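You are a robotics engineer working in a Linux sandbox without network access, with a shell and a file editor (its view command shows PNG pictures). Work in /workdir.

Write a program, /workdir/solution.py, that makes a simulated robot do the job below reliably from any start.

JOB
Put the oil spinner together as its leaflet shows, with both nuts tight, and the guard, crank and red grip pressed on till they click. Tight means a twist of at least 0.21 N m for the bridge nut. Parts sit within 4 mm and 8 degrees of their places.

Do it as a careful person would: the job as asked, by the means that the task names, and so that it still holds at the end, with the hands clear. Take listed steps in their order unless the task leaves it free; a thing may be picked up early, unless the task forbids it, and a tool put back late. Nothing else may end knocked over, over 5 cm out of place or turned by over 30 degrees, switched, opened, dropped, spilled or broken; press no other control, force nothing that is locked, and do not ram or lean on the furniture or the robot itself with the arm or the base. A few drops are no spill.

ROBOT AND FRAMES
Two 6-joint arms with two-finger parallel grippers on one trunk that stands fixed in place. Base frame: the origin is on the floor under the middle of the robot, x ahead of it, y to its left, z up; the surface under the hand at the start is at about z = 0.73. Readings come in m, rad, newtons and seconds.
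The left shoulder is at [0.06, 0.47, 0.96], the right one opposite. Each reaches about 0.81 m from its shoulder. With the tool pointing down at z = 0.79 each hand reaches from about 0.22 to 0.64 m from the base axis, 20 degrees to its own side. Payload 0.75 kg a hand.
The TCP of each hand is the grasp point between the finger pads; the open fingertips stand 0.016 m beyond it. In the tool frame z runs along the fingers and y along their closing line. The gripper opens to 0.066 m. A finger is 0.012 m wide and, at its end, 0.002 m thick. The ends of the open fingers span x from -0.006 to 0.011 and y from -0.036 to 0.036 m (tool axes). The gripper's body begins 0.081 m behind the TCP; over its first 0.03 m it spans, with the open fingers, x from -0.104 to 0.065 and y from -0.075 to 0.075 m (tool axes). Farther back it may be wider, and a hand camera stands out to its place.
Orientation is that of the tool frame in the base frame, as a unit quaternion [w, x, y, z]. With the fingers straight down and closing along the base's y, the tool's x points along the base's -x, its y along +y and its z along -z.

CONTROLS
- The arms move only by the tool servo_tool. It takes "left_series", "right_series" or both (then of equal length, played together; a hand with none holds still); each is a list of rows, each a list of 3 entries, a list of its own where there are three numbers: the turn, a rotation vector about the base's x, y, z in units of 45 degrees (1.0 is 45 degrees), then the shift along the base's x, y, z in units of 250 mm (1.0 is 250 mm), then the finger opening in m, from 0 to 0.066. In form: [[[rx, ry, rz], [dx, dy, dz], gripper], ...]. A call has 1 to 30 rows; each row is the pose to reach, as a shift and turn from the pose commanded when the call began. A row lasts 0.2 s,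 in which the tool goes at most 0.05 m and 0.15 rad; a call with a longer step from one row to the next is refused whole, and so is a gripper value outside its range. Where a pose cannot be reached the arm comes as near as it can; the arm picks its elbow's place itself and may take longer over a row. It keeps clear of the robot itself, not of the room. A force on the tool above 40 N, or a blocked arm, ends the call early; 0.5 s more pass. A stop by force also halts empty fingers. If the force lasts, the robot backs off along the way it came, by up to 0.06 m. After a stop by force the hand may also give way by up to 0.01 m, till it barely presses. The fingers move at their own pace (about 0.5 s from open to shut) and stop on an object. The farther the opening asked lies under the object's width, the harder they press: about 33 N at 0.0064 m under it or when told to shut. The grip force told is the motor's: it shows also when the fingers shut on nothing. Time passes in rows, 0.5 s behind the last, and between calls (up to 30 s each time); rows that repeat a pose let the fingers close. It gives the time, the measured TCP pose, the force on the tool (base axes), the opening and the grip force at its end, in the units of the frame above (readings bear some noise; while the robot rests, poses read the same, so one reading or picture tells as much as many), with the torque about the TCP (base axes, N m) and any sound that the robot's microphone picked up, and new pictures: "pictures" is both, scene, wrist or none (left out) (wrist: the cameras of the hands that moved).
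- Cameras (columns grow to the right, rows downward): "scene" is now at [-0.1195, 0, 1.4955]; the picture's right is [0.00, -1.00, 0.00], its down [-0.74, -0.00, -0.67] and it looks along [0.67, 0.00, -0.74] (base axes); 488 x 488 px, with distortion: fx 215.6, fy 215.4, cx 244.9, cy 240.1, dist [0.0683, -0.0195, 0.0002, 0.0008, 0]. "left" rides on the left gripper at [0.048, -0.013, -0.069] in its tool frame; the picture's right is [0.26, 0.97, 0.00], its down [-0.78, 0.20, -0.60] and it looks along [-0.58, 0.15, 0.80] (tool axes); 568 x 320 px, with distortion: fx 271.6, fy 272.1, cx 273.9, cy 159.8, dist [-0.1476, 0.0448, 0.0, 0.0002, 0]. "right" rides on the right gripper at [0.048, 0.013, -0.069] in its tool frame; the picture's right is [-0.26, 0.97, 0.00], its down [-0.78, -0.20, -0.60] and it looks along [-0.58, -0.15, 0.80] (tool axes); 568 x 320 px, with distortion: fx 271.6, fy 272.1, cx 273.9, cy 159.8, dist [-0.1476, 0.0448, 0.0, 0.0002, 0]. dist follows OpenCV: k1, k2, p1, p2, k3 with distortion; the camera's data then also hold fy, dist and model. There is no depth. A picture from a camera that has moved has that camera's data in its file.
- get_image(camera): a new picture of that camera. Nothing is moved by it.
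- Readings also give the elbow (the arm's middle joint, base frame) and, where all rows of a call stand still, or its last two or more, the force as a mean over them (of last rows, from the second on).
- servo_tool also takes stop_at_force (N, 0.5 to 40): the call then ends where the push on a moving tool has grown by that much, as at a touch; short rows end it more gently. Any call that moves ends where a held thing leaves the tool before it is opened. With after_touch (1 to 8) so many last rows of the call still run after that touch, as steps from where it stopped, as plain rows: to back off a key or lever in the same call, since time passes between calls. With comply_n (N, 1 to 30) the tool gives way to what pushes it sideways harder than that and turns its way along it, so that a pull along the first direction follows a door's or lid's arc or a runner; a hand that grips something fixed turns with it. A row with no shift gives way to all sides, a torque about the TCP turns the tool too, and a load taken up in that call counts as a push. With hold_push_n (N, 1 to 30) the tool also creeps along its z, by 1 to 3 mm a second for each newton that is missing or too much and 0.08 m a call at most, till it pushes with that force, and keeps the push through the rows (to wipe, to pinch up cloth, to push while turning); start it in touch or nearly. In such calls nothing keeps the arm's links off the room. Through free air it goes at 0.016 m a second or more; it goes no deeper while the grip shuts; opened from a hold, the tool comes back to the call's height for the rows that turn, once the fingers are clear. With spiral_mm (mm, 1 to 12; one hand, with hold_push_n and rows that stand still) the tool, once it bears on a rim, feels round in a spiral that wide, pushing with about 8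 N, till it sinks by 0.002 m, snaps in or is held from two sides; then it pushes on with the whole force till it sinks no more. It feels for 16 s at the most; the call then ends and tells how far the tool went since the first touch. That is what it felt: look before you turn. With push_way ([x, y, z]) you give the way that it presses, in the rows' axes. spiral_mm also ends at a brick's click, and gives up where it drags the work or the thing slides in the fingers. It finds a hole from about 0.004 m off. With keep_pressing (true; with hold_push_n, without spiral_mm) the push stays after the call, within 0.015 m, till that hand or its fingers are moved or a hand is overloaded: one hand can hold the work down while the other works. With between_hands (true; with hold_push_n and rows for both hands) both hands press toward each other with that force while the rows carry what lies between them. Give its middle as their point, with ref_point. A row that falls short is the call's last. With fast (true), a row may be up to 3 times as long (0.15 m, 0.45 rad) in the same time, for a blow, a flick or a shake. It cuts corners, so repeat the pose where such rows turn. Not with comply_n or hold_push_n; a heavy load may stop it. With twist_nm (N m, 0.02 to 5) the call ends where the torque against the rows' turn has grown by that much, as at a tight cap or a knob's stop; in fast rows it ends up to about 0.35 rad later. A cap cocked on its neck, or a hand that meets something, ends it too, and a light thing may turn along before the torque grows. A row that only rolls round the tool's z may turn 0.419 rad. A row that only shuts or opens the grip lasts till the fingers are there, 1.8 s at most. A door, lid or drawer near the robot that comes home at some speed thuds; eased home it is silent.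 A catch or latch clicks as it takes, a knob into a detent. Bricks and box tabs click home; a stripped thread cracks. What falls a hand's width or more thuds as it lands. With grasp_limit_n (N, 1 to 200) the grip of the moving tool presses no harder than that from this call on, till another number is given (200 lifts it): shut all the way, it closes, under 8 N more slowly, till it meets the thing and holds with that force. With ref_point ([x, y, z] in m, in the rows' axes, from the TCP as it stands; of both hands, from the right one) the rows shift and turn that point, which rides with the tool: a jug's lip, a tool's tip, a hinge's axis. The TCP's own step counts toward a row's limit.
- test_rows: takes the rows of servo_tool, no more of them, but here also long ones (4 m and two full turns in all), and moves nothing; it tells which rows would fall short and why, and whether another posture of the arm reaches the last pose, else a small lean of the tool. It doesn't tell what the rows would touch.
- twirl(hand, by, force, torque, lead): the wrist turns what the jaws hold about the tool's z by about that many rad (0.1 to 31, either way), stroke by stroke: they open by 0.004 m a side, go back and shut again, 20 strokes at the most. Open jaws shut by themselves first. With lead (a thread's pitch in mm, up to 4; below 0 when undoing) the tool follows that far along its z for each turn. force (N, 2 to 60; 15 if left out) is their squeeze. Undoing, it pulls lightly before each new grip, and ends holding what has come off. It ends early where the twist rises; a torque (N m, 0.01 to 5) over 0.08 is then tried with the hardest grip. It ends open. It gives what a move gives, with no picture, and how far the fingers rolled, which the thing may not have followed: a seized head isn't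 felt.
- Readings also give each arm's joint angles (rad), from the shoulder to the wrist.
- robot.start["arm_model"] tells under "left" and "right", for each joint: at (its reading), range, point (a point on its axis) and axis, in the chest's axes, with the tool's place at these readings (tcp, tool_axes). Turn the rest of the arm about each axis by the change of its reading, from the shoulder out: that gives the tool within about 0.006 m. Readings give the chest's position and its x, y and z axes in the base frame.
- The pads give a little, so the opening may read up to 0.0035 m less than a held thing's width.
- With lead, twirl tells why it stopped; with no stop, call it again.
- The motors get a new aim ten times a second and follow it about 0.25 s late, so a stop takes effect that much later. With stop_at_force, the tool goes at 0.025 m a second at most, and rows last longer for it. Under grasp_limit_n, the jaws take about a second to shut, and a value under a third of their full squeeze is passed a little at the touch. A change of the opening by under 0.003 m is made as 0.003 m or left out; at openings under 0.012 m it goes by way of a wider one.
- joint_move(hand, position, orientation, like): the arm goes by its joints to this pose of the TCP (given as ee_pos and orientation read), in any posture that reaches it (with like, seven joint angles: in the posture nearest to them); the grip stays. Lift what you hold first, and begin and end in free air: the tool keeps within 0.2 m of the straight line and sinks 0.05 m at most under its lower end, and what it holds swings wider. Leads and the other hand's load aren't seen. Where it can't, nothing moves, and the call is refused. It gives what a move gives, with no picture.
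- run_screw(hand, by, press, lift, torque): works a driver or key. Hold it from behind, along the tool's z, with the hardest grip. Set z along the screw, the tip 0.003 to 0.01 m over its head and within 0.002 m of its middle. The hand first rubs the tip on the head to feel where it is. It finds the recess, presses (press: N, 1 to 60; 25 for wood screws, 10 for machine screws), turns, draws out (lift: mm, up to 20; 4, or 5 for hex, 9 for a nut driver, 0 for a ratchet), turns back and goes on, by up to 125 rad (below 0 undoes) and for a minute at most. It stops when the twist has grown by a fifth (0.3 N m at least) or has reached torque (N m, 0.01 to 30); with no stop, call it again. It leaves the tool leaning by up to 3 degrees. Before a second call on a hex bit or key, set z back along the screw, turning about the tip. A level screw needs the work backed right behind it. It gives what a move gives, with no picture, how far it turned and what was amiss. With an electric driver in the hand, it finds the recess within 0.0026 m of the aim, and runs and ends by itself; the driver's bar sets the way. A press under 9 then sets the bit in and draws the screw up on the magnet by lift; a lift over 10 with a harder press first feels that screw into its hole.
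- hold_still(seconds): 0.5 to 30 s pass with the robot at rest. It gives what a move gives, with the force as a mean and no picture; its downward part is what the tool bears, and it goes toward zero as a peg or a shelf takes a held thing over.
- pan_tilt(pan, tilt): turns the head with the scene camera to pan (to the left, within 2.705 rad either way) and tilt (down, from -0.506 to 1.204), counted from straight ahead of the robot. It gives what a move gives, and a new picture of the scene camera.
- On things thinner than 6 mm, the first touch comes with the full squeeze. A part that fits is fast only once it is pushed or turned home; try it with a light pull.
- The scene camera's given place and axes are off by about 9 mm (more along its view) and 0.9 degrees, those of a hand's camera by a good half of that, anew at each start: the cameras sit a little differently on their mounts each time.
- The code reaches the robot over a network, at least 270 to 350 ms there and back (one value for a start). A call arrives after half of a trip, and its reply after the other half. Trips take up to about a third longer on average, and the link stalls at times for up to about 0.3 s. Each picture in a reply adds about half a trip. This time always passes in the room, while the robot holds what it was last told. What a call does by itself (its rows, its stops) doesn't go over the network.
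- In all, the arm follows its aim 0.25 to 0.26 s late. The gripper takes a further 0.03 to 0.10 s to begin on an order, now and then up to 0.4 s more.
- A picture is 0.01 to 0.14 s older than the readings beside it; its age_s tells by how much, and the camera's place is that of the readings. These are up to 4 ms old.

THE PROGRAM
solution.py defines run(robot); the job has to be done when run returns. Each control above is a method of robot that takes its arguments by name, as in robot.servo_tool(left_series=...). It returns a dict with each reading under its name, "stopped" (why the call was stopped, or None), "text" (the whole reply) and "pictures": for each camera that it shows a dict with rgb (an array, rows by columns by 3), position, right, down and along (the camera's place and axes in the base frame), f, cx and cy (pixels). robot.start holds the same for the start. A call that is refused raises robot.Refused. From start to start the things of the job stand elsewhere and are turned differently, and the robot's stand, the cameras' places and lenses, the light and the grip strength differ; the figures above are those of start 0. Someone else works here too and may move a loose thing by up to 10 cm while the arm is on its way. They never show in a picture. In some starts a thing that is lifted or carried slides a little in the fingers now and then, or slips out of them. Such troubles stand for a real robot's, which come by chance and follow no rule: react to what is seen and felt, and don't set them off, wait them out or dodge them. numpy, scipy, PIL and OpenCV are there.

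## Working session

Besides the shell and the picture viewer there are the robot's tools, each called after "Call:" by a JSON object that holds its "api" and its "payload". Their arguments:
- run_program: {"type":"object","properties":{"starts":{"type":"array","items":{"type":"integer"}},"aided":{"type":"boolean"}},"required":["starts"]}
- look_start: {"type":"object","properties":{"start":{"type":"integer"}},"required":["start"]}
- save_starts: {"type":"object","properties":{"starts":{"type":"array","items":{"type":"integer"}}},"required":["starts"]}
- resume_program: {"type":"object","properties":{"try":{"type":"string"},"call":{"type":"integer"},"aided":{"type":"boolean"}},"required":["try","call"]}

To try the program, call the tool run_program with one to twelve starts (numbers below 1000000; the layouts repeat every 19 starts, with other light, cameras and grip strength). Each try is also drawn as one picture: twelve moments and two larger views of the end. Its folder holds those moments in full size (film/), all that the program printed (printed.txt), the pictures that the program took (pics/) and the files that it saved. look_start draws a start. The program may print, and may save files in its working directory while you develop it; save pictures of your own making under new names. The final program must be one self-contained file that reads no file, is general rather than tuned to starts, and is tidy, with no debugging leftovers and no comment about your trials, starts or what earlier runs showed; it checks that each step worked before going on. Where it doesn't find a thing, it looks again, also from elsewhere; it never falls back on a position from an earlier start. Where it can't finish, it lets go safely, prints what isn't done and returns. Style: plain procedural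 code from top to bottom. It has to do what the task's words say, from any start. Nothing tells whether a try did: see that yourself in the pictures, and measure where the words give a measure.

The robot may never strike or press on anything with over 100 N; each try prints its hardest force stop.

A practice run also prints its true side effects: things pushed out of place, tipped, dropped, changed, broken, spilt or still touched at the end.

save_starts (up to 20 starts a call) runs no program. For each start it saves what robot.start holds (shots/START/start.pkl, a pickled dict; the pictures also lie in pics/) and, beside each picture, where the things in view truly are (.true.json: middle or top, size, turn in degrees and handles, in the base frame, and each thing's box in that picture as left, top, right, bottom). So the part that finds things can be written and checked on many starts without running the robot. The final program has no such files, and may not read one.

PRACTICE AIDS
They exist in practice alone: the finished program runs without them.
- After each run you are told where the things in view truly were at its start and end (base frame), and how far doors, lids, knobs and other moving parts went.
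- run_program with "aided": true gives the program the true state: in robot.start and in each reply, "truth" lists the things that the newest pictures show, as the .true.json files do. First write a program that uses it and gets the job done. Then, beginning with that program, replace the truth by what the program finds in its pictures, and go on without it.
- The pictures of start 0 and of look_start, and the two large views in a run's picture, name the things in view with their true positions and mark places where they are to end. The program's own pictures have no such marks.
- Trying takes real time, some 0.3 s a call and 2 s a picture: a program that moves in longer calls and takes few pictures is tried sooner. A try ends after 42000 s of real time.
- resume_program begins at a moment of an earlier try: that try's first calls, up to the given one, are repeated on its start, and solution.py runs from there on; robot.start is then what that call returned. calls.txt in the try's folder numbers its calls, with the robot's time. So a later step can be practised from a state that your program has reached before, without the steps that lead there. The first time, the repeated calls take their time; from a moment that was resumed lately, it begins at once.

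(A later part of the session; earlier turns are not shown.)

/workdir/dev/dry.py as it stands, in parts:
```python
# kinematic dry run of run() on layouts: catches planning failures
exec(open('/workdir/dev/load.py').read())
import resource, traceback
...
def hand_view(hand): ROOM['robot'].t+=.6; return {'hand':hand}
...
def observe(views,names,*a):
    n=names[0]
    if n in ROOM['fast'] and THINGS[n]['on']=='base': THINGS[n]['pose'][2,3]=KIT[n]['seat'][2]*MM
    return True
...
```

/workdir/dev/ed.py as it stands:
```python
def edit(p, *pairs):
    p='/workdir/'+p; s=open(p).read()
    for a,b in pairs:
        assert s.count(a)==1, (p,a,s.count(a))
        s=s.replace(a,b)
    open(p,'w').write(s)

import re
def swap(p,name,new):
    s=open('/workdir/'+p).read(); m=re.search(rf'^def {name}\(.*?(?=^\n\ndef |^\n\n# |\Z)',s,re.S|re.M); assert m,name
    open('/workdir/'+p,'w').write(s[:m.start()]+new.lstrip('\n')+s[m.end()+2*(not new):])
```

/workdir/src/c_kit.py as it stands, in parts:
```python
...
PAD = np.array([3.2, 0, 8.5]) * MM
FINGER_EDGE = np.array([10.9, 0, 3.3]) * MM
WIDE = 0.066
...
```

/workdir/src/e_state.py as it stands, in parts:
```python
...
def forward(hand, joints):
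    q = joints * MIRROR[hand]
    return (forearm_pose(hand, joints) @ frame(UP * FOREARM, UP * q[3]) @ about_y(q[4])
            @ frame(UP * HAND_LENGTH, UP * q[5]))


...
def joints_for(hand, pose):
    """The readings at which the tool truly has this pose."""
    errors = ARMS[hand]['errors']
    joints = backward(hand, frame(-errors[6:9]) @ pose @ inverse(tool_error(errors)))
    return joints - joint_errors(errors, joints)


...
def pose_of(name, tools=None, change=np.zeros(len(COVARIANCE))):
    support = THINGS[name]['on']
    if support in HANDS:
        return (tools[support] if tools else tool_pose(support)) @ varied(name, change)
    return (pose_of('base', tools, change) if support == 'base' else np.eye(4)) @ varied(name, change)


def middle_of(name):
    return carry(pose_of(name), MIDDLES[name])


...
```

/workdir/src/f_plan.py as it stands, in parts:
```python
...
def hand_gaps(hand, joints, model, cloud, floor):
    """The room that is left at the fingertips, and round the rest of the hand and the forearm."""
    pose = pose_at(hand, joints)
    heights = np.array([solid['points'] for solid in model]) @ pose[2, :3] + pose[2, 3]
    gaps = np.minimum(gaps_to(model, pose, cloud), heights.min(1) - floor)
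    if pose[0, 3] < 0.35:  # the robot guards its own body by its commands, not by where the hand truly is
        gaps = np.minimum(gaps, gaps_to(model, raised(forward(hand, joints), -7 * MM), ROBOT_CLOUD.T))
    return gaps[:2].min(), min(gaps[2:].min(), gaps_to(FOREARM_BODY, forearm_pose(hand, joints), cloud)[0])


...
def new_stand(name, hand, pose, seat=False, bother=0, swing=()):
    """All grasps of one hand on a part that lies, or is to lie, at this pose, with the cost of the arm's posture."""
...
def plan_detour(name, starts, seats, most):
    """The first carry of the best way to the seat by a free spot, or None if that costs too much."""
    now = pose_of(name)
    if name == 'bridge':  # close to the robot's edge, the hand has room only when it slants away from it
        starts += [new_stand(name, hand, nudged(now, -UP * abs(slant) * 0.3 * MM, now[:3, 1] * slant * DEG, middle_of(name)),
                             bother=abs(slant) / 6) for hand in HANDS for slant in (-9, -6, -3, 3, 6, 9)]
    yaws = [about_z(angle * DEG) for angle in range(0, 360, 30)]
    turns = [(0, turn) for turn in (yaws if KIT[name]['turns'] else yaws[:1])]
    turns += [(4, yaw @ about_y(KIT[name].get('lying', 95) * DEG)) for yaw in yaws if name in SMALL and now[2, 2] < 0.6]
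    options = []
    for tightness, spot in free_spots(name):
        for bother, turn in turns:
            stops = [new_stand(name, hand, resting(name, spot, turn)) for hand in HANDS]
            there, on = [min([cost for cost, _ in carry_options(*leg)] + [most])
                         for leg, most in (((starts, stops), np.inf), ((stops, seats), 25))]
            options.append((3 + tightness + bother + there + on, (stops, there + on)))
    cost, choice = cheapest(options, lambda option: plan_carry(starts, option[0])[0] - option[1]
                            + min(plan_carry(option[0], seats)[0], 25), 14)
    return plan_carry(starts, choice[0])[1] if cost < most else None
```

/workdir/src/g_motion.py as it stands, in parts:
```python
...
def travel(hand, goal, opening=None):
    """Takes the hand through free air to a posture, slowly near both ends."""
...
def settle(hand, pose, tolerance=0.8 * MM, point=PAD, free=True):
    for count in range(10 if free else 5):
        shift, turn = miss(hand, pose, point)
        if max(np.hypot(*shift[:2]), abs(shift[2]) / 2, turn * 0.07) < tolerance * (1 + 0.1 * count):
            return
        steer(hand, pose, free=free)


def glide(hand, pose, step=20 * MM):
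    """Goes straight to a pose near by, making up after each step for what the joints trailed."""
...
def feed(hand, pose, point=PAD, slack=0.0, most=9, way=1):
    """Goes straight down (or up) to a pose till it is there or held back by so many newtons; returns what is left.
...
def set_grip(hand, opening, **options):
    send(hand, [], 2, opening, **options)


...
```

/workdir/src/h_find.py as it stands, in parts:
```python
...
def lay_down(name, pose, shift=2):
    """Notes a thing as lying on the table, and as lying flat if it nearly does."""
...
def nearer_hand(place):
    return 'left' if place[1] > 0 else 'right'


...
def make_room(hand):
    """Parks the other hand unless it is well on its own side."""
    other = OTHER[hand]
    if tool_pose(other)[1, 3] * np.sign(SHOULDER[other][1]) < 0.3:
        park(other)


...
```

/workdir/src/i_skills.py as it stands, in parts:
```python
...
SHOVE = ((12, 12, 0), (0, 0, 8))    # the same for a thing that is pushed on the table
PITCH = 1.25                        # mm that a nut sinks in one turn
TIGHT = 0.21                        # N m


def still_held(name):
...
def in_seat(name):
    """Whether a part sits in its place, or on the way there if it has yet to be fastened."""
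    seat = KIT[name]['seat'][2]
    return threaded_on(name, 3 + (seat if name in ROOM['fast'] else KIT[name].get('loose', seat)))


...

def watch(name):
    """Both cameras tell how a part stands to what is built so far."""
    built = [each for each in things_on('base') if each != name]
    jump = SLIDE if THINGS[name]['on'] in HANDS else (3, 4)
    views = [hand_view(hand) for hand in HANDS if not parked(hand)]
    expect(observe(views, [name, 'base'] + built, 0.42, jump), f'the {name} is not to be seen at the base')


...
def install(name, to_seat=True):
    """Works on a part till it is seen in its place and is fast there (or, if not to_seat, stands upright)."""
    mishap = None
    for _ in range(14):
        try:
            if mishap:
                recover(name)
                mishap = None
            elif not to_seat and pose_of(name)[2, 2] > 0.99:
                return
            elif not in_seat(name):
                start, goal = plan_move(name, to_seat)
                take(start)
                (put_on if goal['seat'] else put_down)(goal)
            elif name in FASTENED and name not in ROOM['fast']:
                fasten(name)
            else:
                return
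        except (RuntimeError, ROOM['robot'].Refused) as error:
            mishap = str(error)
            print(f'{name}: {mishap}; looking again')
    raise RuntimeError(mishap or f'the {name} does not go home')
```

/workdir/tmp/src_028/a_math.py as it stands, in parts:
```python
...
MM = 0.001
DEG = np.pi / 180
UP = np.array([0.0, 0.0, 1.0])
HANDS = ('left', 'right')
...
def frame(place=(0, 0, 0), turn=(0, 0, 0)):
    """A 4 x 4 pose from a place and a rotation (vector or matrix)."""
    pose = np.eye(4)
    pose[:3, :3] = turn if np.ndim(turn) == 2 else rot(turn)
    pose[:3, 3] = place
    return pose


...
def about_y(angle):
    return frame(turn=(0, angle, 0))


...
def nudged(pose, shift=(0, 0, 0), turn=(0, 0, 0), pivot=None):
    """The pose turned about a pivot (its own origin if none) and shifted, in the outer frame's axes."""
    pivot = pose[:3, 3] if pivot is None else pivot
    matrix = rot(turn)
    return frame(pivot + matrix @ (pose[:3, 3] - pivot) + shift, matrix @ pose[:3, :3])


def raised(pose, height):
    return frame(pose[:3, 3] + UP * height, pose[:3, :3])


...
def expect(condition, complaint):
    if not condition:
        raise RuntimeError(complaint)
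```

```bash
cd /workdir && cat > tmp/e.py <<'E'
import sys,re; sys.path.insert(0,'/workdir/dev')
from ed import edit,swap
edit('src/f_plan.py',("raised(forward(hand, joints), -7 * MM)","frame((-3 * MM, 0, -4 * MM)) @ forward(hand, joints)"),
("""    if name == 'bridge':  # close to the robot's edge, the hand has room only when it slants away from it
        starts += [new_stand(name, hand, nudged(now, -UP * abs(slant) * 0.3 * MM, now[:3, 1] * slant * DEG, middle_of(name)),
                             bother=abs(slant) / 6) for hand in HANDS for slant in (-9, -6, -3, 3, 6, 9)]
""",""))
edit('src/c_kit.py',("FINGER_EDGE =","FINGERTIP = np.array([3.5, 0, 15.3]) * MM\nFINGER_EDGE ="))
edit('src/i_skills.py',("""def watch(name):""",'''def draw_bridge_clear():
    """Beside the robot's edge the open hand has no room, so the shut fingertips draw the bridge away by its hole."""
    hand = nearer_hand(middle_of('bridge'))

    def in_hole(height):
        return frame(pose_of('bridge')[:3, 3] + UP * height * MM, UP * np.pi) @ about_y(168 * DEG) @ frame(-FINGERTIP)

    make_room(hand)
    travel(hand, joints_for(hand, in_hole(45)), WIDE)
    expect(observe([hand_view(hand)], ['bridge'], 0.6, SHOVE), 'the bridge is not where it was')
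    set_grip(hand, 0)
    glide(hand, in_hole(18))
    settle(hand, in_hole(16), 1 * MM)
    feed(hand, in_hole(6), most=0)
    shift = frame((CLEAR_OF_ROBOT + 14 * MM - middle_of('bridge')[0], 0, 0))
    glide(hand, shift @ in_hole(6), 7 * MM)
    lay_down('bridge', shift @ pose_of('bridge'), 4)
    glide(hand, in_hole(45))
    set_grip(hand, WIDE)
    expect(observe([hand_view(hand)], ['bridge'], 0.6, SHOVE), 'the bridge did not come along')


def watch(name):'''),
("TIGHT = 0.21                        # N m\n","TIGHT = 0.21                        # N m\nCLEAR_OF_ROBOT = 0.257              # x from which on the hand can close along x\n"),
("""            elif not in_seat(name):
""","""            elif name == 'bridge' and middle_of(name)[0] < CLEAR_OF_ROBOT:
                draw_bridge_clear()
            elif not in_seat(name):
"""))
E
python tmp/e.py; export OMP_NUM_THREADS=1; (python dev/dry.py 0 3 > tmp/d1.txt 2>&1 & python dev/dry.py 5 -v > tmp/d2.txt 2>&1; wait); cat tmp/d1.txt tmp/d2.txt | cut -c1-170
```

```text
layout 0 [433.  20.]
  far view lend_an_eye pan right 0.21/0.18 slope 30/40 az 0
  PRINT the spinner is put together 
  swings ['x-14l65', 'x-14l65', 285.0, 285.0] sim 1686s calls 579 cpu 31s mem 234
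layout 3 [433. 120.]
  far view lend_an_eye pan right 0.18/0.18 slope 30/40 az 15
  left nut 0s R h0,11 [az-128 t5 b1.91 g4/30] [az-120 t5 b1.15 g4/14] via1
  PRINT the spinner is put together 
  swings ['x-23l65', 'x-14l65', 165.0, 285.0] sim 1753s calls 603 cpu 30s mem 240
layout 5 [433. -30.]
  grip 8s R h0,26 [az-44 t27 b2.37 g1/12] [az140 t60 b1.52 g18/11] via1
  cup 0s L h0,20 [az-85 t19 b1.39 g8/30] [az-20 t10 b0.86 g8/12] seat
  pan 0s L h0,14 [az-150 t20 b1.81 g6/18] [az-60 t20 b0.71 g6/14] seat
  far view lend_an_eye pan right 0.24/0.18 slope 30/40 az -15
  bush 0s L h0,13 [az-90 t8 b2.33 g2/30] [az-60 t20 b0.71 g9/14] seat
  basket 0s R h0,75 [az70 t10 b2.12 g30/30] [az50 t10 b0.65 g29/30] seat
  guard 0s L h66,57 [az-40 t15 b1.60 g30/15] [az-100 t15 b0.72 g3/20] seat
  lid 0s R h0,21 [az-10 t15 b1.67 g13/30] [az50 t15 b0.75 g16/20] seat
  bridge 0s R h25,11 [az90 t10 b1.53 g3/14] [az90 t10 b0.70 g17/25] seat
  right nut 1s R h0,13 [az90 t11 b2.35 g1/30] [az40 t30 b1.50 g6/30] seat
  left nut 0s R h0,11 [az-168 t30 b1.93 g3/24] [az30 t30 b0.65 g5/30] seat
  bearing 0s L h0,17 [az149 t30 b1.71 g9/30] [az-90 t30 b0.69 g3/21] seat
  crank 0s R h0,13 [az-43 t25 b2.21 g5/18] [az-10 t25 b0.72 g10/30] seat
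  grip 0s R h0,26 [az100 t25 b2.06 g18/30] [az50 t25 b0.74 g13/30] seat
  PRINT the spinner is put together 
  swings ['x-14l65', 'x-14l65', 285.0, 285.0] sim 1674s calls 577 cpu 36s mem 236
```

```bash
cd /workdir && wc -l src/*.py
```

```text
   89 src/a_math.py
  156 src/b_solids.py
  100 src/c_kit.py
  189 src/d_vision.py
  240 src/e_state.py
  293 src/f_plan.py
  157 src/g_motion.py
  201 src/h_find.py
  396 src/i_skills.py
   31 src/j_run.py
 1852 total
```

```bash
cd /workdir && cat src/g_motion.py
```

```text
# ---------------------------------------------------------------- moving the soft arms

FRICTION = np.array([2, 12, 6, 2, 2, 2]) * 0.001        # rad by which a turning joint trails its command
STIFFNESS = np.array([150, 250, 235, 72, 70, 25.0])     # N m per rad
TRUST = np.array([0.25, 0.4, 0.35, 0.15, 0.15, 0.15])    # share of a small miss that is put down to the command
PARKED = {hand: frame((0.3, SHOULDER[hand][1] * 1.1, 1.08), (0, 170 * DEG, 0)) for hand in HANDS}


def jacobian(hand, joints):
    """The tool's shift and turn for each joint's turn."""
    pose = forward(hand, joints)
    moved = [forward(hand, joints + step) for step in np.eye(6) * 1e-5]
    return np.array([np.r_[m[:3, 3] - pose[:3, 3], rotvec(m[:3, :3] @ pose[:3, :3].T)] for m in moved]).T / 1e-5


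def sag(hand, joints):
    """How far the joints' commands lie from where the arm's weight lets them rest."""
    slopes, pose = jacobian(hand, joints), forward(hand, joints)
    tipping = np.cross(slopes[3:].T, pose[:3, 2])[:, 2]
    return np.r_[0, 0.04 * (slopes[2, 1] - HAND_LENGTH * tipping[1]), -0.008, 0.009 * tipping[3:]]


def send(hand, aims, rest=2, opening=None, **options):
    """Sets the fingers, plays joint commands as rows of the tool, and lets the arm come to rest on the last."""
    arm, reply = ARMS[hand], None
    if opening is not None:
        arm['grip'], aims = opening, [arm['aim']] + aims
    aims = aims + aims[-1:] * rest
    for first in range(0, len(aims), 30):
        start, rows = forward(hand, arm['aim']), []
        for aim in aims[first:first + 30]:
            arm['aim'] = np.clip(aim, np.r_[LOWEST[:2], BEND + 0.1, LOWEST[3:]] + 0.01, HIGHEST - 0.01)
            pose = forward(hand, arm['aim'])
            rows.append([list(rotvec(pose[:3, :3] @ start[:3, :3].T) / (45 * DEG)),
                         list((pose[:3, 3] - start[:3, 3]) / 0.25), float(np.clip(arm['grip'], 0, WIDE))])
        reply = take_readings(ROOM['robot'].servo_tool(**{hand + '_series': rows}, **options))
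        if reply['stopped'] or any('out of reach' in key for key in reply):
            arm['aim'] = arm['joints'] + sag(hand, arm['joints'])
            arm['width'] = np.inf if 'left the tool' in reply['text'] else arm['width']
            raise RuntimeError(f"the {hand} arm stopped short: {reply['stopped'] or 'out of reach'}")
    return reply


def travel(hand, goal, opening=None):
    """Takes the hand through free air to a posture, slowly near both ends."""
    arm = ARMS[hand]
    expect(goal is not None, f'the {hand} hand has nowhere to go')
    route = plan_route(hand, goal, max(arm['opening'], opening or 0))
    expect(route, f'the {hand} hand has no free way')
    fine = np.array([arm['joints']] + [joints for a, b in zip([arm['joints']] + route, route)
                                       for joints in between(hand, a, b, 4 * MM) + [b] * 3 * (b is not goal)])
    fastest, k, aims = 6 if holding(hand) else 7, 0, []
    while k < len(fine) - 1:
        ahead = k + int(np.clip(min(2 + k / 2, (len(fine) - k) / 2), 1, fastest))
        aims.append(fine[ahead] + sag(hand, fine[ahead]) + FRICTION * np.tanh((fine[ahead] - fine[k]) / 0.003))
        k = ahead
    arm['grip'] = arm['grip'] if opening is None else opening
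    send(hand, [aim for a, b in zip([arm['aim']] + aims, aims) for aim in between(hand, a, b, 38 * MM)])
    arm['aim'] = arm['aim'] - 0.6 * (goal - arm['joints'])


def parked(hand):
    return np.abs(ARMS[hand]['joints'] - backward(hand, PARKED[hand])).max() < 0.06


def park(hand):
    """Takes the hand out of the way; a move by the joints then sets its command to a known pose."""
    joints = backward(hand, PARKED[hand])
    if 'base' in THINGS and not parked(hand):
        travel(hand, joints)
    x, y, z, w = Rotation.from_matrix(PARKED[hand][:3, :3]).as_quat()
    take_readings(ROOM['robot'].joint_move(hand=hand, position=list(PARKED[hand][:3, 3]), orientation=[w, x, y, z],
                                           like=list(np.insert(joints, 2, 0))))
    ARMS[hand]['aim'] = joints


def steer(hand, pose, push=0.0, point=PAD, free=True):
    """One straight move to a pose near by."""
    start = tool_pose(hand)
    shift, turn = pose[:3, 3] - start[:3, 3], rotvec(pose @ inverse(start))
    shares = np.linspace(0, 1, int(max(np.linalg.norm(shift), 0.08 * np.linalg.norm(turn)) / (5 * MM)) + 2)
    follow(hand, [nudged(start, shift * share, turn * share) for share in shares[1:]], push, point, free)


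def follow(hand, poses, push=0.0, point=PAD, free=True, **options):
    """Takes the tool through poses; each joint is led by its play, and bent for a downward push at a point.

    Commands are only given as steps, so what the joints then lack tells where the command truly stands;
    the more surely if the hand is in free air.
    """
    arm, start = ARMS[hand], tool_pose(hand)
    path = joints_for(hand, np.array([start] + poses))
    path += arm['joints'] - path[0]
    leads = FRICTION * np.clip(np.diff(path, axis=0) / 0.0015, -1, 1)
    wrench = -push * np.r_[UP, np.cross(start[:3, :3] @ point, UP)]
    aims = [joints + lead + sag(hand, joints) + jacobian(hand, joints).T @ wrench / STIFFNESS
            for joints, lead in list(zip(path, np.r_[leads[:1], leads]))[len(poses) == 1:]]
    send(hand, [aim for a, b in zip([arm['aim']] + aims, aims) for aim in between(hand, a, b, 38 * MM)], 1, **options)
    lack = np.clip(path[-2], path[-1] + leads[-1] - FRICTION, path[-1] + leads[-1] + FRICTION) - arm['joints']
    if free and not push:
        expect(abs(arm['force'][2]) < 15, f'the {hand} hand is held up')
        arm['aim'] = arm['aim'] - lack * (TRUST + (0.85 - TRUST) * ramp(np.abs(lack).max(), 0.006, 0.025))
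    elif not push:
        arm['aim'] = arm['aim'] - 0.6 * TRUST * lack / max(np.abs(lack).max() / 0.008, 1)


def miss(hand, pose, point):
    """By how much a point that rides with the tool is off, and by what angle the tool is."""
    now = tool_pose(hand)
    return carry(now, point) - carry(pose, point), np.linalg.norm(rotvec(now @ inverse(pose)))


def settle(hand, pose, tolerance=0.8 * MM, point=PAD, free=True):
    for count in range(10 if free else 5):
        shift, turn = miss(hand, pose, point)
        if max(np.hypot(*shift[:2]), abs(shift[2]) / 2, turn * 0.07) < tolerance * (1 + 0.1 * count):
            return
        steer(hand, pose, free=free)


def glide(hand, pose, step=20 * MM):
    """Goes straight to a pose near by, making up after each step for what the joints trailed."""
    start = tool_pose(hand)
    shift, turn = pose[:3, 3] - start[:3, 3], rotvec(pose @ inverse(start))
    count = int(max(np.linalg.norm(shift), 0.08 * np.linalg.norm(turn)) / step) + 1
    for share in np.arange(1, count + 1) / count:
        steer(hand, nudged(start, shift * share, turn * share))


def feed(hand, pose, point=PAD, slack=0.0, most=9, way=1):
    """Goes straight down (or up) to a pose till it is there or held back by so many newtons; returns what is left.

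    Within slack the hand is left to follow a guide sideways.
    """
    push, step, shift = 0, 3 * MM, miss(hand, pose, point)[0]
    for _ in range(50):
        if way * shift[2] < 0.6 * MM or push > most:
            break
        aside = unit(shift[:2]) * min(np.hypot(*shift[:2]), slack)
        drop = min(step, way * shift[2] + 0.3 * MM)
        steer(hand, frame((*aside, shift[2] - way * drop)) @ pose, way * push, point, False)
        before, shift = shift[2], miss(hand, pose, point)[0]
        went = way * (before - shift[2]) > 0.35 * drop + 0.1 * MM * push
        push, step = (0, min(step + 1 * MM, 7 * MM)) if went else (push + 3, 2 * MM)
    return way * shift[2]


def set_grip(hand, opening, **options):
    send(hand, [], 2, opening, **options)


def ease(hand):
    """Takes the push out of the arm, so that it stays where it is when it comes free."""
    arm = ARMS[hand]
    send(hand, between(hand, arm['aim'], arm['joints'] + sag(hand, arm['joints']), 8 * MM), 1)
```

```bash
cd /workdir && sed -n 1,420p src/i_skills.py
```

```text
# ---------------------------------------------------------------- handling the parts

SLIDE = ((4, 0, 4), (1, 12, 1))     # mm and degrees by which a part may slide in the fingers
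SHOVE = ((12, 12, 0), (0, 0, 8))    # the same for a thing that is pushed on the table
PITCH = 1.25                        # mm that a nut sinks in one turn
TIGHT = 0.21                        # N m
CLEAR_OF_ROBOT = 0.257              # x from which on the hand can close along x


def still_held(name):
    hand = THINGS[name]['on']
    return hand in HANDS and abs(ARMS[hand]['opening'] - ARMS[hand]['width'] + 1 * MM) < 4.5 * MM


def height_of(name):
    """In mm over the foot of the spindle."""
    return KIT[name]['seat'][2] + (pose_of(name) - seat_of(name))[2, 3] / MM


def threaded_on(name, highest):
    """Whether a part stands upright over its place, no higher than so many mm."""
    off = inverse(seat_of(name)) @ pose_of(name)
    return (np.hypot(*off[:2, 3]) < 3.5 * MM and off[2, 2] > np.cos(7 * DEG)
            and KIT[name]['seat'][2] - 3.5 < height_of(name) < highest)


def in_seat(name):
    """Whether a part sits in its place, or on the way there if it has yet to be fastened."""
    seat = KIT[name]['seat'][2]
    return threaded_on(name, 3 + (seat if name in ROOM['fast'] else KIT[name].get('loose', seat)))


def reach_for(stand):
    """Brings the open fingers round a part, looking at it on the way."""
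    name, hand, place = stand['name'], stand['hand'], middle_of(stand['name'])
    hold = inverse(pose_of(name)) @ stand['tool']

    def check(view, jump=None):
        seen = observe([view], [name], 0.5, jump)
        expect(seen and np.linalg.norm(middle_of(name) - place) < 9 * MM, f'the {name} is not where it was')

    make_room(hand)
    heading = bearing_of((stand['tool'] @ ARMS[hand]['mount'])[:3, 2])
    doubt(name, (2, 2, 0), (0, 0, 2))
    check(look_at(hand, place, 0.14 + SIZES[name], 55, heading), SHOVE)
    travel(hand, joints_for(hand, backed_off(pose_of(name) @ hold)), stand['opening'])
    ARMS[hand]['at work'] = stand
    check(hand_view(hand), SHOVE)
    settle(hand, backed_off(pose_of(name) @ hold), 3 * MM)
    glide(hand, raised(pose_of(name) @ hold, 4 * MM), 14 * MM)
    check(hand_view(hand))
    settle(hand, pose_of(name) @ hold)
    return hold


def take(stand):
    name, hand = stand['name'], stand['hand']
    hold = reach_for(stand)
    held = inverse(tool_pose(hand)) @ pose_of(name)
    set_grip(hand, 0, grasp_limit_n=200)
    ARMS[hand]['width'] = stand['width']
    believe(name, hand, frame((0, -carry(held @ hold, PAD)[1], 0)) @ held, (1, 0.5, 1), (1.5, 4, 1.5))
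    expect(lift(name), f'the {name} sticks')
    expect(seen_in_hand(name), f'the {name} did not come along')


def lift(name):
    """Lifts the held part, with no more than a light pull as long as it is on its guides; tells whether it came."""
    hand, rise = THINGS[name]['on'], (KIT[name]['gates'][0] + 8 - height_of(name)) * MM
    if np.hypot(*(pose_of(name) - seat_of(name))[:2, 3]) < 12 * MM:
        return feed(hand, raised(tool_pose(hand), rise), slack=1 * MM, most=6, way=-1) < 3 * MM
    glide(hand, raised(tool_pose(hand), 30 * MM))
    return True


def seen_in_hand(name):
    doubt(name, (0.5, 0, 0.5), (0.3, 1.5, 0.3))
    return still_held(name) and observe([hand_view(THINGS[name]['on'])], [name], 0.42, SLIDE)


def tool_for(stand, target):
    """The tool pose next to the planned one that gives the held part a pose, or one that looks the same."""
    held, turns = THINGS[stand['name']]['pose'], KIT[stand['name']]['turns']
    part = stand['tool'] @ held
    part = nudged(part, target[:3, 3] - part[:3, 3], turn_onto(part[:3, 2], target[:3, 2]))
    if turns:
        part = part @ about_z(wrapped(turns * bearing_of(part[:3, :3].T @ target[:3, 0])) / turns)
    return part @ inverse(held)


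def leave_on_base(name):
    if THINGS[name]['on'] in HANDS:
        believe(name, 'base', inverse(pose_of('base')) @ pose_of(name), 1, 1.5)


def let_go(stand):
    """Opens the hand, leaves the part on the table or the base and backs off."""
    name, hand = stand['name'], stand['hand']
    ease(hand)
    if stand['seat']:
        leave_on_base(name)
    else:
        lay_down(name, pose_of(name))
    set_grip(hand, stand['opening'])
    glide(hand, backed_off(tool_pose(hand)), 22 * MM)
    ARMS[hand]['at work'] = None


def put_down(stand):
    """Carries the held part to a free spot and lowers it till it touches."""
    name, hand = stand['name'], stand['hand']
    make_room(hand)
    travel(hand, joints_for(hand, tool_for(stand, raised(stand['pose'], 20 * MM))))
    if seen_in_hand(name):
        glide(hand, tool_for(stand, raised(stand['pose'], 8 * MM)))
    feed(hand, tool_for(stand, raised(stand['pose'], -1.5 * MM)), slack=3 * MM, most=0)
    let_go(stand)
    expect(observe([hand_view(hand)], [name]), f'the {name} did not stay where it was put')


def draw_bridge_clear():
    """Beside the robot's edge the open hand has no room, so the shut fingertips draw the bridge away by its hole."""
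    hand = nearer_hand(middle_of('bridge'))

    def in_hole(height):
        return frame(pose_of('bridge')[:3, 3] + UP * height * MM, UP * np.pi) @ about_y(168 * DEG) @ frame(-FINGERTIP)

    make_room(hand)
    travel(hand, joints_for(hand, in_hole(45)), WIDE)
    expect(observe([hand_view(hand)], ['bridge'], 0.6, SHOVE), 'the bridge is not where it was')
    set_grip(hand, 0)
    glide(hand, in_hole(18))
    settle(hand, in_hole(16), 1 * MM)
    feed(hand, in_hole(6), most=0)
    shift = frame((CLEAR_OF_ROBOT + 14 * MM - middle_of('bridge')[0], 0, 0))
    glide(hand, shift @ in_hole(6), 7 * MM)
    lay_down('bridge', shift @ pose_of('bridge'), 4)
    glide(hand, in_hole(45))
    set_grip(hand, WIDE)
    expect(observe([hand_view(hand)], ['bridge'], 0.6, SHOVE), 'the bridge did not come along')


def watch(name):
    """Both cameras tell how a part stands to what is built so far."""
    built = [each for each in things_on('base') if each != name]
    jump = SLIDE if THINGS[name]['on'] in HANDS else (3, 4)
    views = [hand_view(hand) for hand in HANDS if not parked(hand)]
    expect(observe(views, [name, 'base'] + built, 0.42, jump), f'the {name} is not to be seen at the base')


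def lend_an_eye(stand, target, distance, slope, heading=None):
    """Brings the free hand's camera to bear on a place, out of the way of the hand at work."""
    hand = stand['hand']
    ARMS[hand]['claims'] = [pose_at(hand, joints) for joints in stand['postures']]
    viewpoint = plan_viewpoint(OTHER[hand], target, distance, slope * DEG, heading)
    ARMS[hand]['claims'] = []
    travel(OTHER[hand], viewpoint, WIDE)


def bring_over(stand):
    """Carries the held part over its seat, where the other hand's camera sees it from the side."""
    name, hand = stand['name'], stand['hand']
    gate = KIT[name]['gates'][0]
    make_room(hand)
    travel(hand, joints_for(hand, tool_for(stand, seat_of(name, gate + 14))))
    lend_an_eye(stand, seat_of(name, gate)[:3, 3], 0.15 + 0.7 * SIZES[name], 22)
    doubt(name, (1, 0, 1), (0.5, 3, 0.5))
    doubt('base', (1, 1, 0), (0, 0, 0.5))
    watch(name)
    glide(hand, tool_for(stand, seat_of(name, gate + 6)))


def pass_gate(stand, gate):
    """Lowers the held part through a gate. Where it catches, it is lifted and tried a little aside, or turned."""
    name, hand = stand['name'], stand['hand']
    first = gate == KIT[name]['gates'][0]
    keyed = KIT[name]['turns'] and not first
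    for x, y in ((0, 0), (0, 0), (1, 0), (-1, 0), (0, 1), (0, -1)):
        foot, axis = THINGS[name]['pose'][:3, 3], THINGS[name]['pose'][:3, 2]
        settle(hand, tool_for(stand, seat_of(name, gate + 5)), 1.4 * MM, foot, first)
        doubt(name, (0.3, 0, 0.3), (0.3, 1, 0.3), axis * (3 if keyed and name == 'pan' else 0))
        watch(name)
        aside = about_z((x + 2 * y) * 1.3 * DEG) if keyed else frame((1.5 * x * MM, 1.5 * y * MM, 0))
        settle(hand, tool_for(stand, seat_of(name, gate + 3) @ aside), 0.6 * MM, foot, first)
        slack = (0.3 + 1.5 * abs(x + y)) * MM
        feed(hand, tool_for(stand, seat_of(name, gate - 5) @ aside), foot, slack, 6 if first else 3)
        doubt(name, (0.5, 0, 0.5), (0.5, 1.5, 0.5))
        watch(name)
        if threaded_on(name, gate - 2.5 - np.hypot(*pose_of(name)[:2, 2]) * SIZES[name] / MM * bool(keyed) / 2):
            return
        if feed(hand, raised(tool_pose(hand), (gate + 5 - height_of(name)) * MM), foot, 1 * MM, 6, -1) > 3 * MM:
            break
    raise RuntimeError(f'the {name} does not go on')


def slide_on(stand):
    name, hand = stand['name'], stand['hand']
    gates = KIT[name]['gates']
    for gate, end in zip(gates, [gate + 5 for gate in gates[1:]] + [KIT[name]['seat'][2] - 0.5]):
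        if name == 'pan' and gate == gates[-1]:
            lend_an_eye(stand, carry(pose_of(name), (-80 * MM, 0, 0)), 0.18, 40, 0)
        pass_gate(stand, gate)
        feed(hand, tool_for(stand, seat_of(name, end)), THINGS[name]['pose'][:3, 3], 0.8 * MM)


def press_home(hands, point):
    """Pushes down with one hand or two, harder step by step, till there is a click."""
    heard, starts = ROOM['clicks'], {hand: tool_pose(hand) for hand in hands}
    for push in range(6, 36, 4):
        for hand in hands if ROOM['clicks'] == heard else ():
            sunk = miss(hand, starts[hand], point)[0][2]
            steer(hand, raised(starts[hand], sunk - 1.2 * MM), push / len(hands), point)
    return ROOM['clicks'] > heard


def rim_pose(hand):
    """The tool pose, in the base's frame, that lays the shut fingers' edges on the guard's rim beside a post."""
    top, side = inverse(pose_of('base')) @ raised(seat_of('guard'), 66 * MM), np.sign(SHOULDER[hand][1])
    costs, tools = zip(*[((azimuth - 90) / 10 + (60 - lean) / 10 + abs(swing) / 60,
                          top @ about_z(side * azimuth * DEG) @ frame((66.4 * MM, 0, 0), UP * (180 + swing) * DEG)
                          @ about_y((180 - lean) * DEG) @ frame(-FINGER_EDGE))
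                         for azimuth in range(90, 123, 4) for lean in range(30, 66, 5) for swing in range(-50, 51, 10)])
    model, cloud = fingers(0) + HAND_BODY, obstacles(None, 'guard')

    def tightness(tool):
        tips, body = hand_gaps(hand, joints_for(hand, pose_of('base') @ tool), model, cloud, BOARD)
        return 9 * ramp(tips, 4 * MM, 0) + 9 * ramp(body, 9 * MM, 0)

    return cheapest(zip(costs + strain(joints_for(hand, pose_of('base') @ np.array(tools))), tools), tightness, 400)[1]


def press_guard():
    """Clicks the guard onto the pan with both hands, since a push on one side only tips it."""
    tools, heard = {hand: rim_pose(hand) for hand in HANDS}, ROOM['clicks']
    for hand in HANDS:
        travel(hand, joints_for(hand, raised(pose_of('base') @ tools[hand], 15 * MM)), 0)
    watch('guard')
    for hand in HANDS:
        settle(hand, raised(pose_of('base') @ tools[hand], 6 * MM), 1.2 * MM)
        feed(hand, raised(pose_of('base') @ tools[hand], -3 * MM), FINGER_EDGE, 1 * MM, 0)
    press_home(HANDS, FINGER_EDGE)
    for hand in HANDS:
        steer(hand, tool_pose(hand), 5, FINGER_EDGE)
    for hand in HANDS:
        ease(hand)
    for hand in HANDS:
        glide(hand, backed_off(tool_pose(hand)))
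    return ROOM['clicks'] > heard


def plan_swing(stand):
    """The tool's poses in the nut's frame, in the way that tightens it, as far round as arm and room allow."""
    name, hand, seat = stand['name'], stand['hand'], seat_of(stand['name'])
    hold = inverse(stand['pose']) @ stand['tool']
    model, cloud, swing = fingers(stand['opening']) + HAND_BODY, obstacles(hand, name), [hold]
    for way in (1, -1):
        joints = joints_for(hand, seat @ hold)
        for angle in np.arange(7.5, 150, 7.5):
            tool = about_z(way * angle * DEG) @ hold
            before, joints = joints, joints_for(hand, seat @ tool)
            cramped = strain(joints) > 1.8 or hand_gaps(hand, joints, model, cloud, BOARD)[1] < 12 * MM
            if (cramped and angle > 30) or strain(joints) == np.inf or np.abs(joints - before).max() > 1:
                break
            swing.insert(0 if way > 0 else len(swing), tool)
    return np.array(swing)


def twist_on(hand):
    return ARMS[hand]['torque'][2]


def screw_down(stand):
    """Turns a nut down stroke by stroke. The grip is so light that it slips on the tight nut and spares the thread."""
    name, hand, seat = stand['name'], stand['hand'], KIT[stand['name']]['seat'][2]
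    swing, idling, squeeze, turned, stiff = plan_swing(stand), [], 19, 0, False
    for stroke in range(70):
        poses = list(seat_of(name, max(height_of(name), seat)) @ swing)
        first = np.argmin(np.linalg.norm(poses[:-1] - tool_pose(hand), axis=(1, 2))) + 1
        if stiff:
            set_grip(hand, 0, grasp_limit_n=squeeze)
            for angle in range(5, 46, 4):
                follow(hand, [nudged(poses[0], turn=-UP * angle * DEG, pivot=seat_of(name)[:3, 3])], 1)
                if twist_on(hand) - np.median(idling) > 1.5 * TIGHT:
                    return True
            squeeze, first = squeeze + 5, 7
        follow(hand, poses[first:], 2, opening=0, grasp_limit_n=squeeze)
        idling.append(twist_on(hand))
        turns = len(poses[first:]) * 7.5 / 360
        turned += turns
        THINGS[name]['pose'] = raised(THINGS[name]['pose'], -np.clip(height_of(name) - seat, 0, PITCH * turns) * MM)
        follow(hand, poses[-2::-1], opening=stand['opening'])
        if stroke % 3 == 0:
            doubt(name, (0.2, 0.2, 1), 0.3)
            doubt('base', (1, 1, 0), (0, 0, 0.5))
            expect(observe([hand_view(hand)], [name, 'base', 'bridge', 'lid']), f'the {name} has left its stud')
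        settle(hand, seat_of(name, max(height_of(name), seat)) @ swing[0], 1.8 * MM)
        stiff = height_of(name) < seat + 2.5 and (idling[-1] - np.median(idling) > TIGHT / 2 or turned > 7)
        expect(squeeze < 45 and (turned < 9 or stiff), f'the {name} does not come tight')
    return False




def put_on(stand):
    name, heard = stand['name'], ROOM['clicks']
    bring_over(stand)
    slide_on(stand)
    if name not in NUTS and (ROOM['clicks'] > heard or name in ('crank', 'grip') and press_home([stand['hand']], PAD)):
        ROOM['fast'].add(name)
    let_go(stand)
    watch(name)


def fasten(name):
    """Screws down or presses home a part that sits loose in its place."""
    if name == 'guard':
        done = press_guard()
    else:
        stand = plan_hold(name)
        reach_for(stand)
        if name not in NUTS:
            set_grip(stand['hand'], 0, grasp_limit_n=200)
        done = screw_down(stand) if name in NUTS else press_home([stand['hand']], PAD)
        let_go(stand)
    if done:
        ROOM['fast'].add(name)
    watch(name)


def inspect(name):
    """Looks from both sides at a part that should be on the base, in its place or on the way; tells whether it is."""
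    built = [each for each in things_on('base') if each != name]
    views = [look_at(hand, carry(seat_of(name), MIDDLES[name]), 0.2 + SIZES[name], 40) for hand in HANDS]
    doubt('base', (2, 2, 0), (0, 0, 1))
    observe(views, ['base'] + built, 0.45, SHOVE)
    best = (-np.inf, None)
    for pose in [pose_of(name), seat_of(name), seat_of(name, KIT[name]['gates'][-1] - 4)]:
        believe(name, 'base', inverse(pose_of('base')) @ pose, 3, 4)
        trial = weigh(views, [name])
        if merit(trial) > best[0]:
            best = (merit(trial), varied(name, trial['change']))
    believe(name, 'base', best[1], 1, 1.5)
    return observe(views, [name, 'base'] + built, 0.58)


def free_hands():
    for hand, arm in ARMS.items():
        if arm['at work']:
            ease(hand)
            set_grip(hand, arm['at work']['opening'])
            arm['at work'] = None
            glide(hand, backed_off(tool_pose(hand)))


def recover(name):
    """After a mishap, gets the hands clear of a part and finds it again."""
    if name in THINGS and still_held(name) and not in_seat(name) and lift(name):
        hand = THINGS[name]['on']
        put_down(plan_set_down(name, hand, ARMS[hand]['at work']['row']))
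    pose = pose_of(name) if name in THINGS else None
    THINGS.pop(name, None)
    free_hands()
    if pose is not None and np.hypot(*(pose - seat_of(name))[:2, 3]) < 40 * MM:
        believe(name, 'base', inverse(pose_of('base')) @ pose, 1, 1)
        if inspect(name):
            return
    ROOM['fast'].discard(name)
    search(name, None if pose is None else carry(pose, MIDDLES[name]))


def install(name, to_seat=True):
    """Works on a part till it is seen in its place and is fast there (or, if not to_seat, stands upright)."""
    mishap = None
    for _ in range(14):
        try:
            if mishap:
                recover(name)
                mishap = None
            elif not to_seat and pose_of(name)[2, 2] > 0.99:
                return
            elif name == 'bridge' and middle_of(name)[0] < CLEAR_OF_ROBOT:
                draw_bridge_clear()
            elif not in_seat(name):
                start, goal = plan_move(name, to_seat)
                take(start)
                (put_on if goal['seat'] else put_down)(goal)
            elif name in FASTENED and name not in ROOM['fast']:
                fasten(name)
            else:
                return
        except (RuntimeError, ROOM['robot'].Refused) as error:
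            mishap = str(error)
            print(f'{name}: {mishap}; looking again')
    raise RuntimeError(mishap or f'the {name} does not go home')
```

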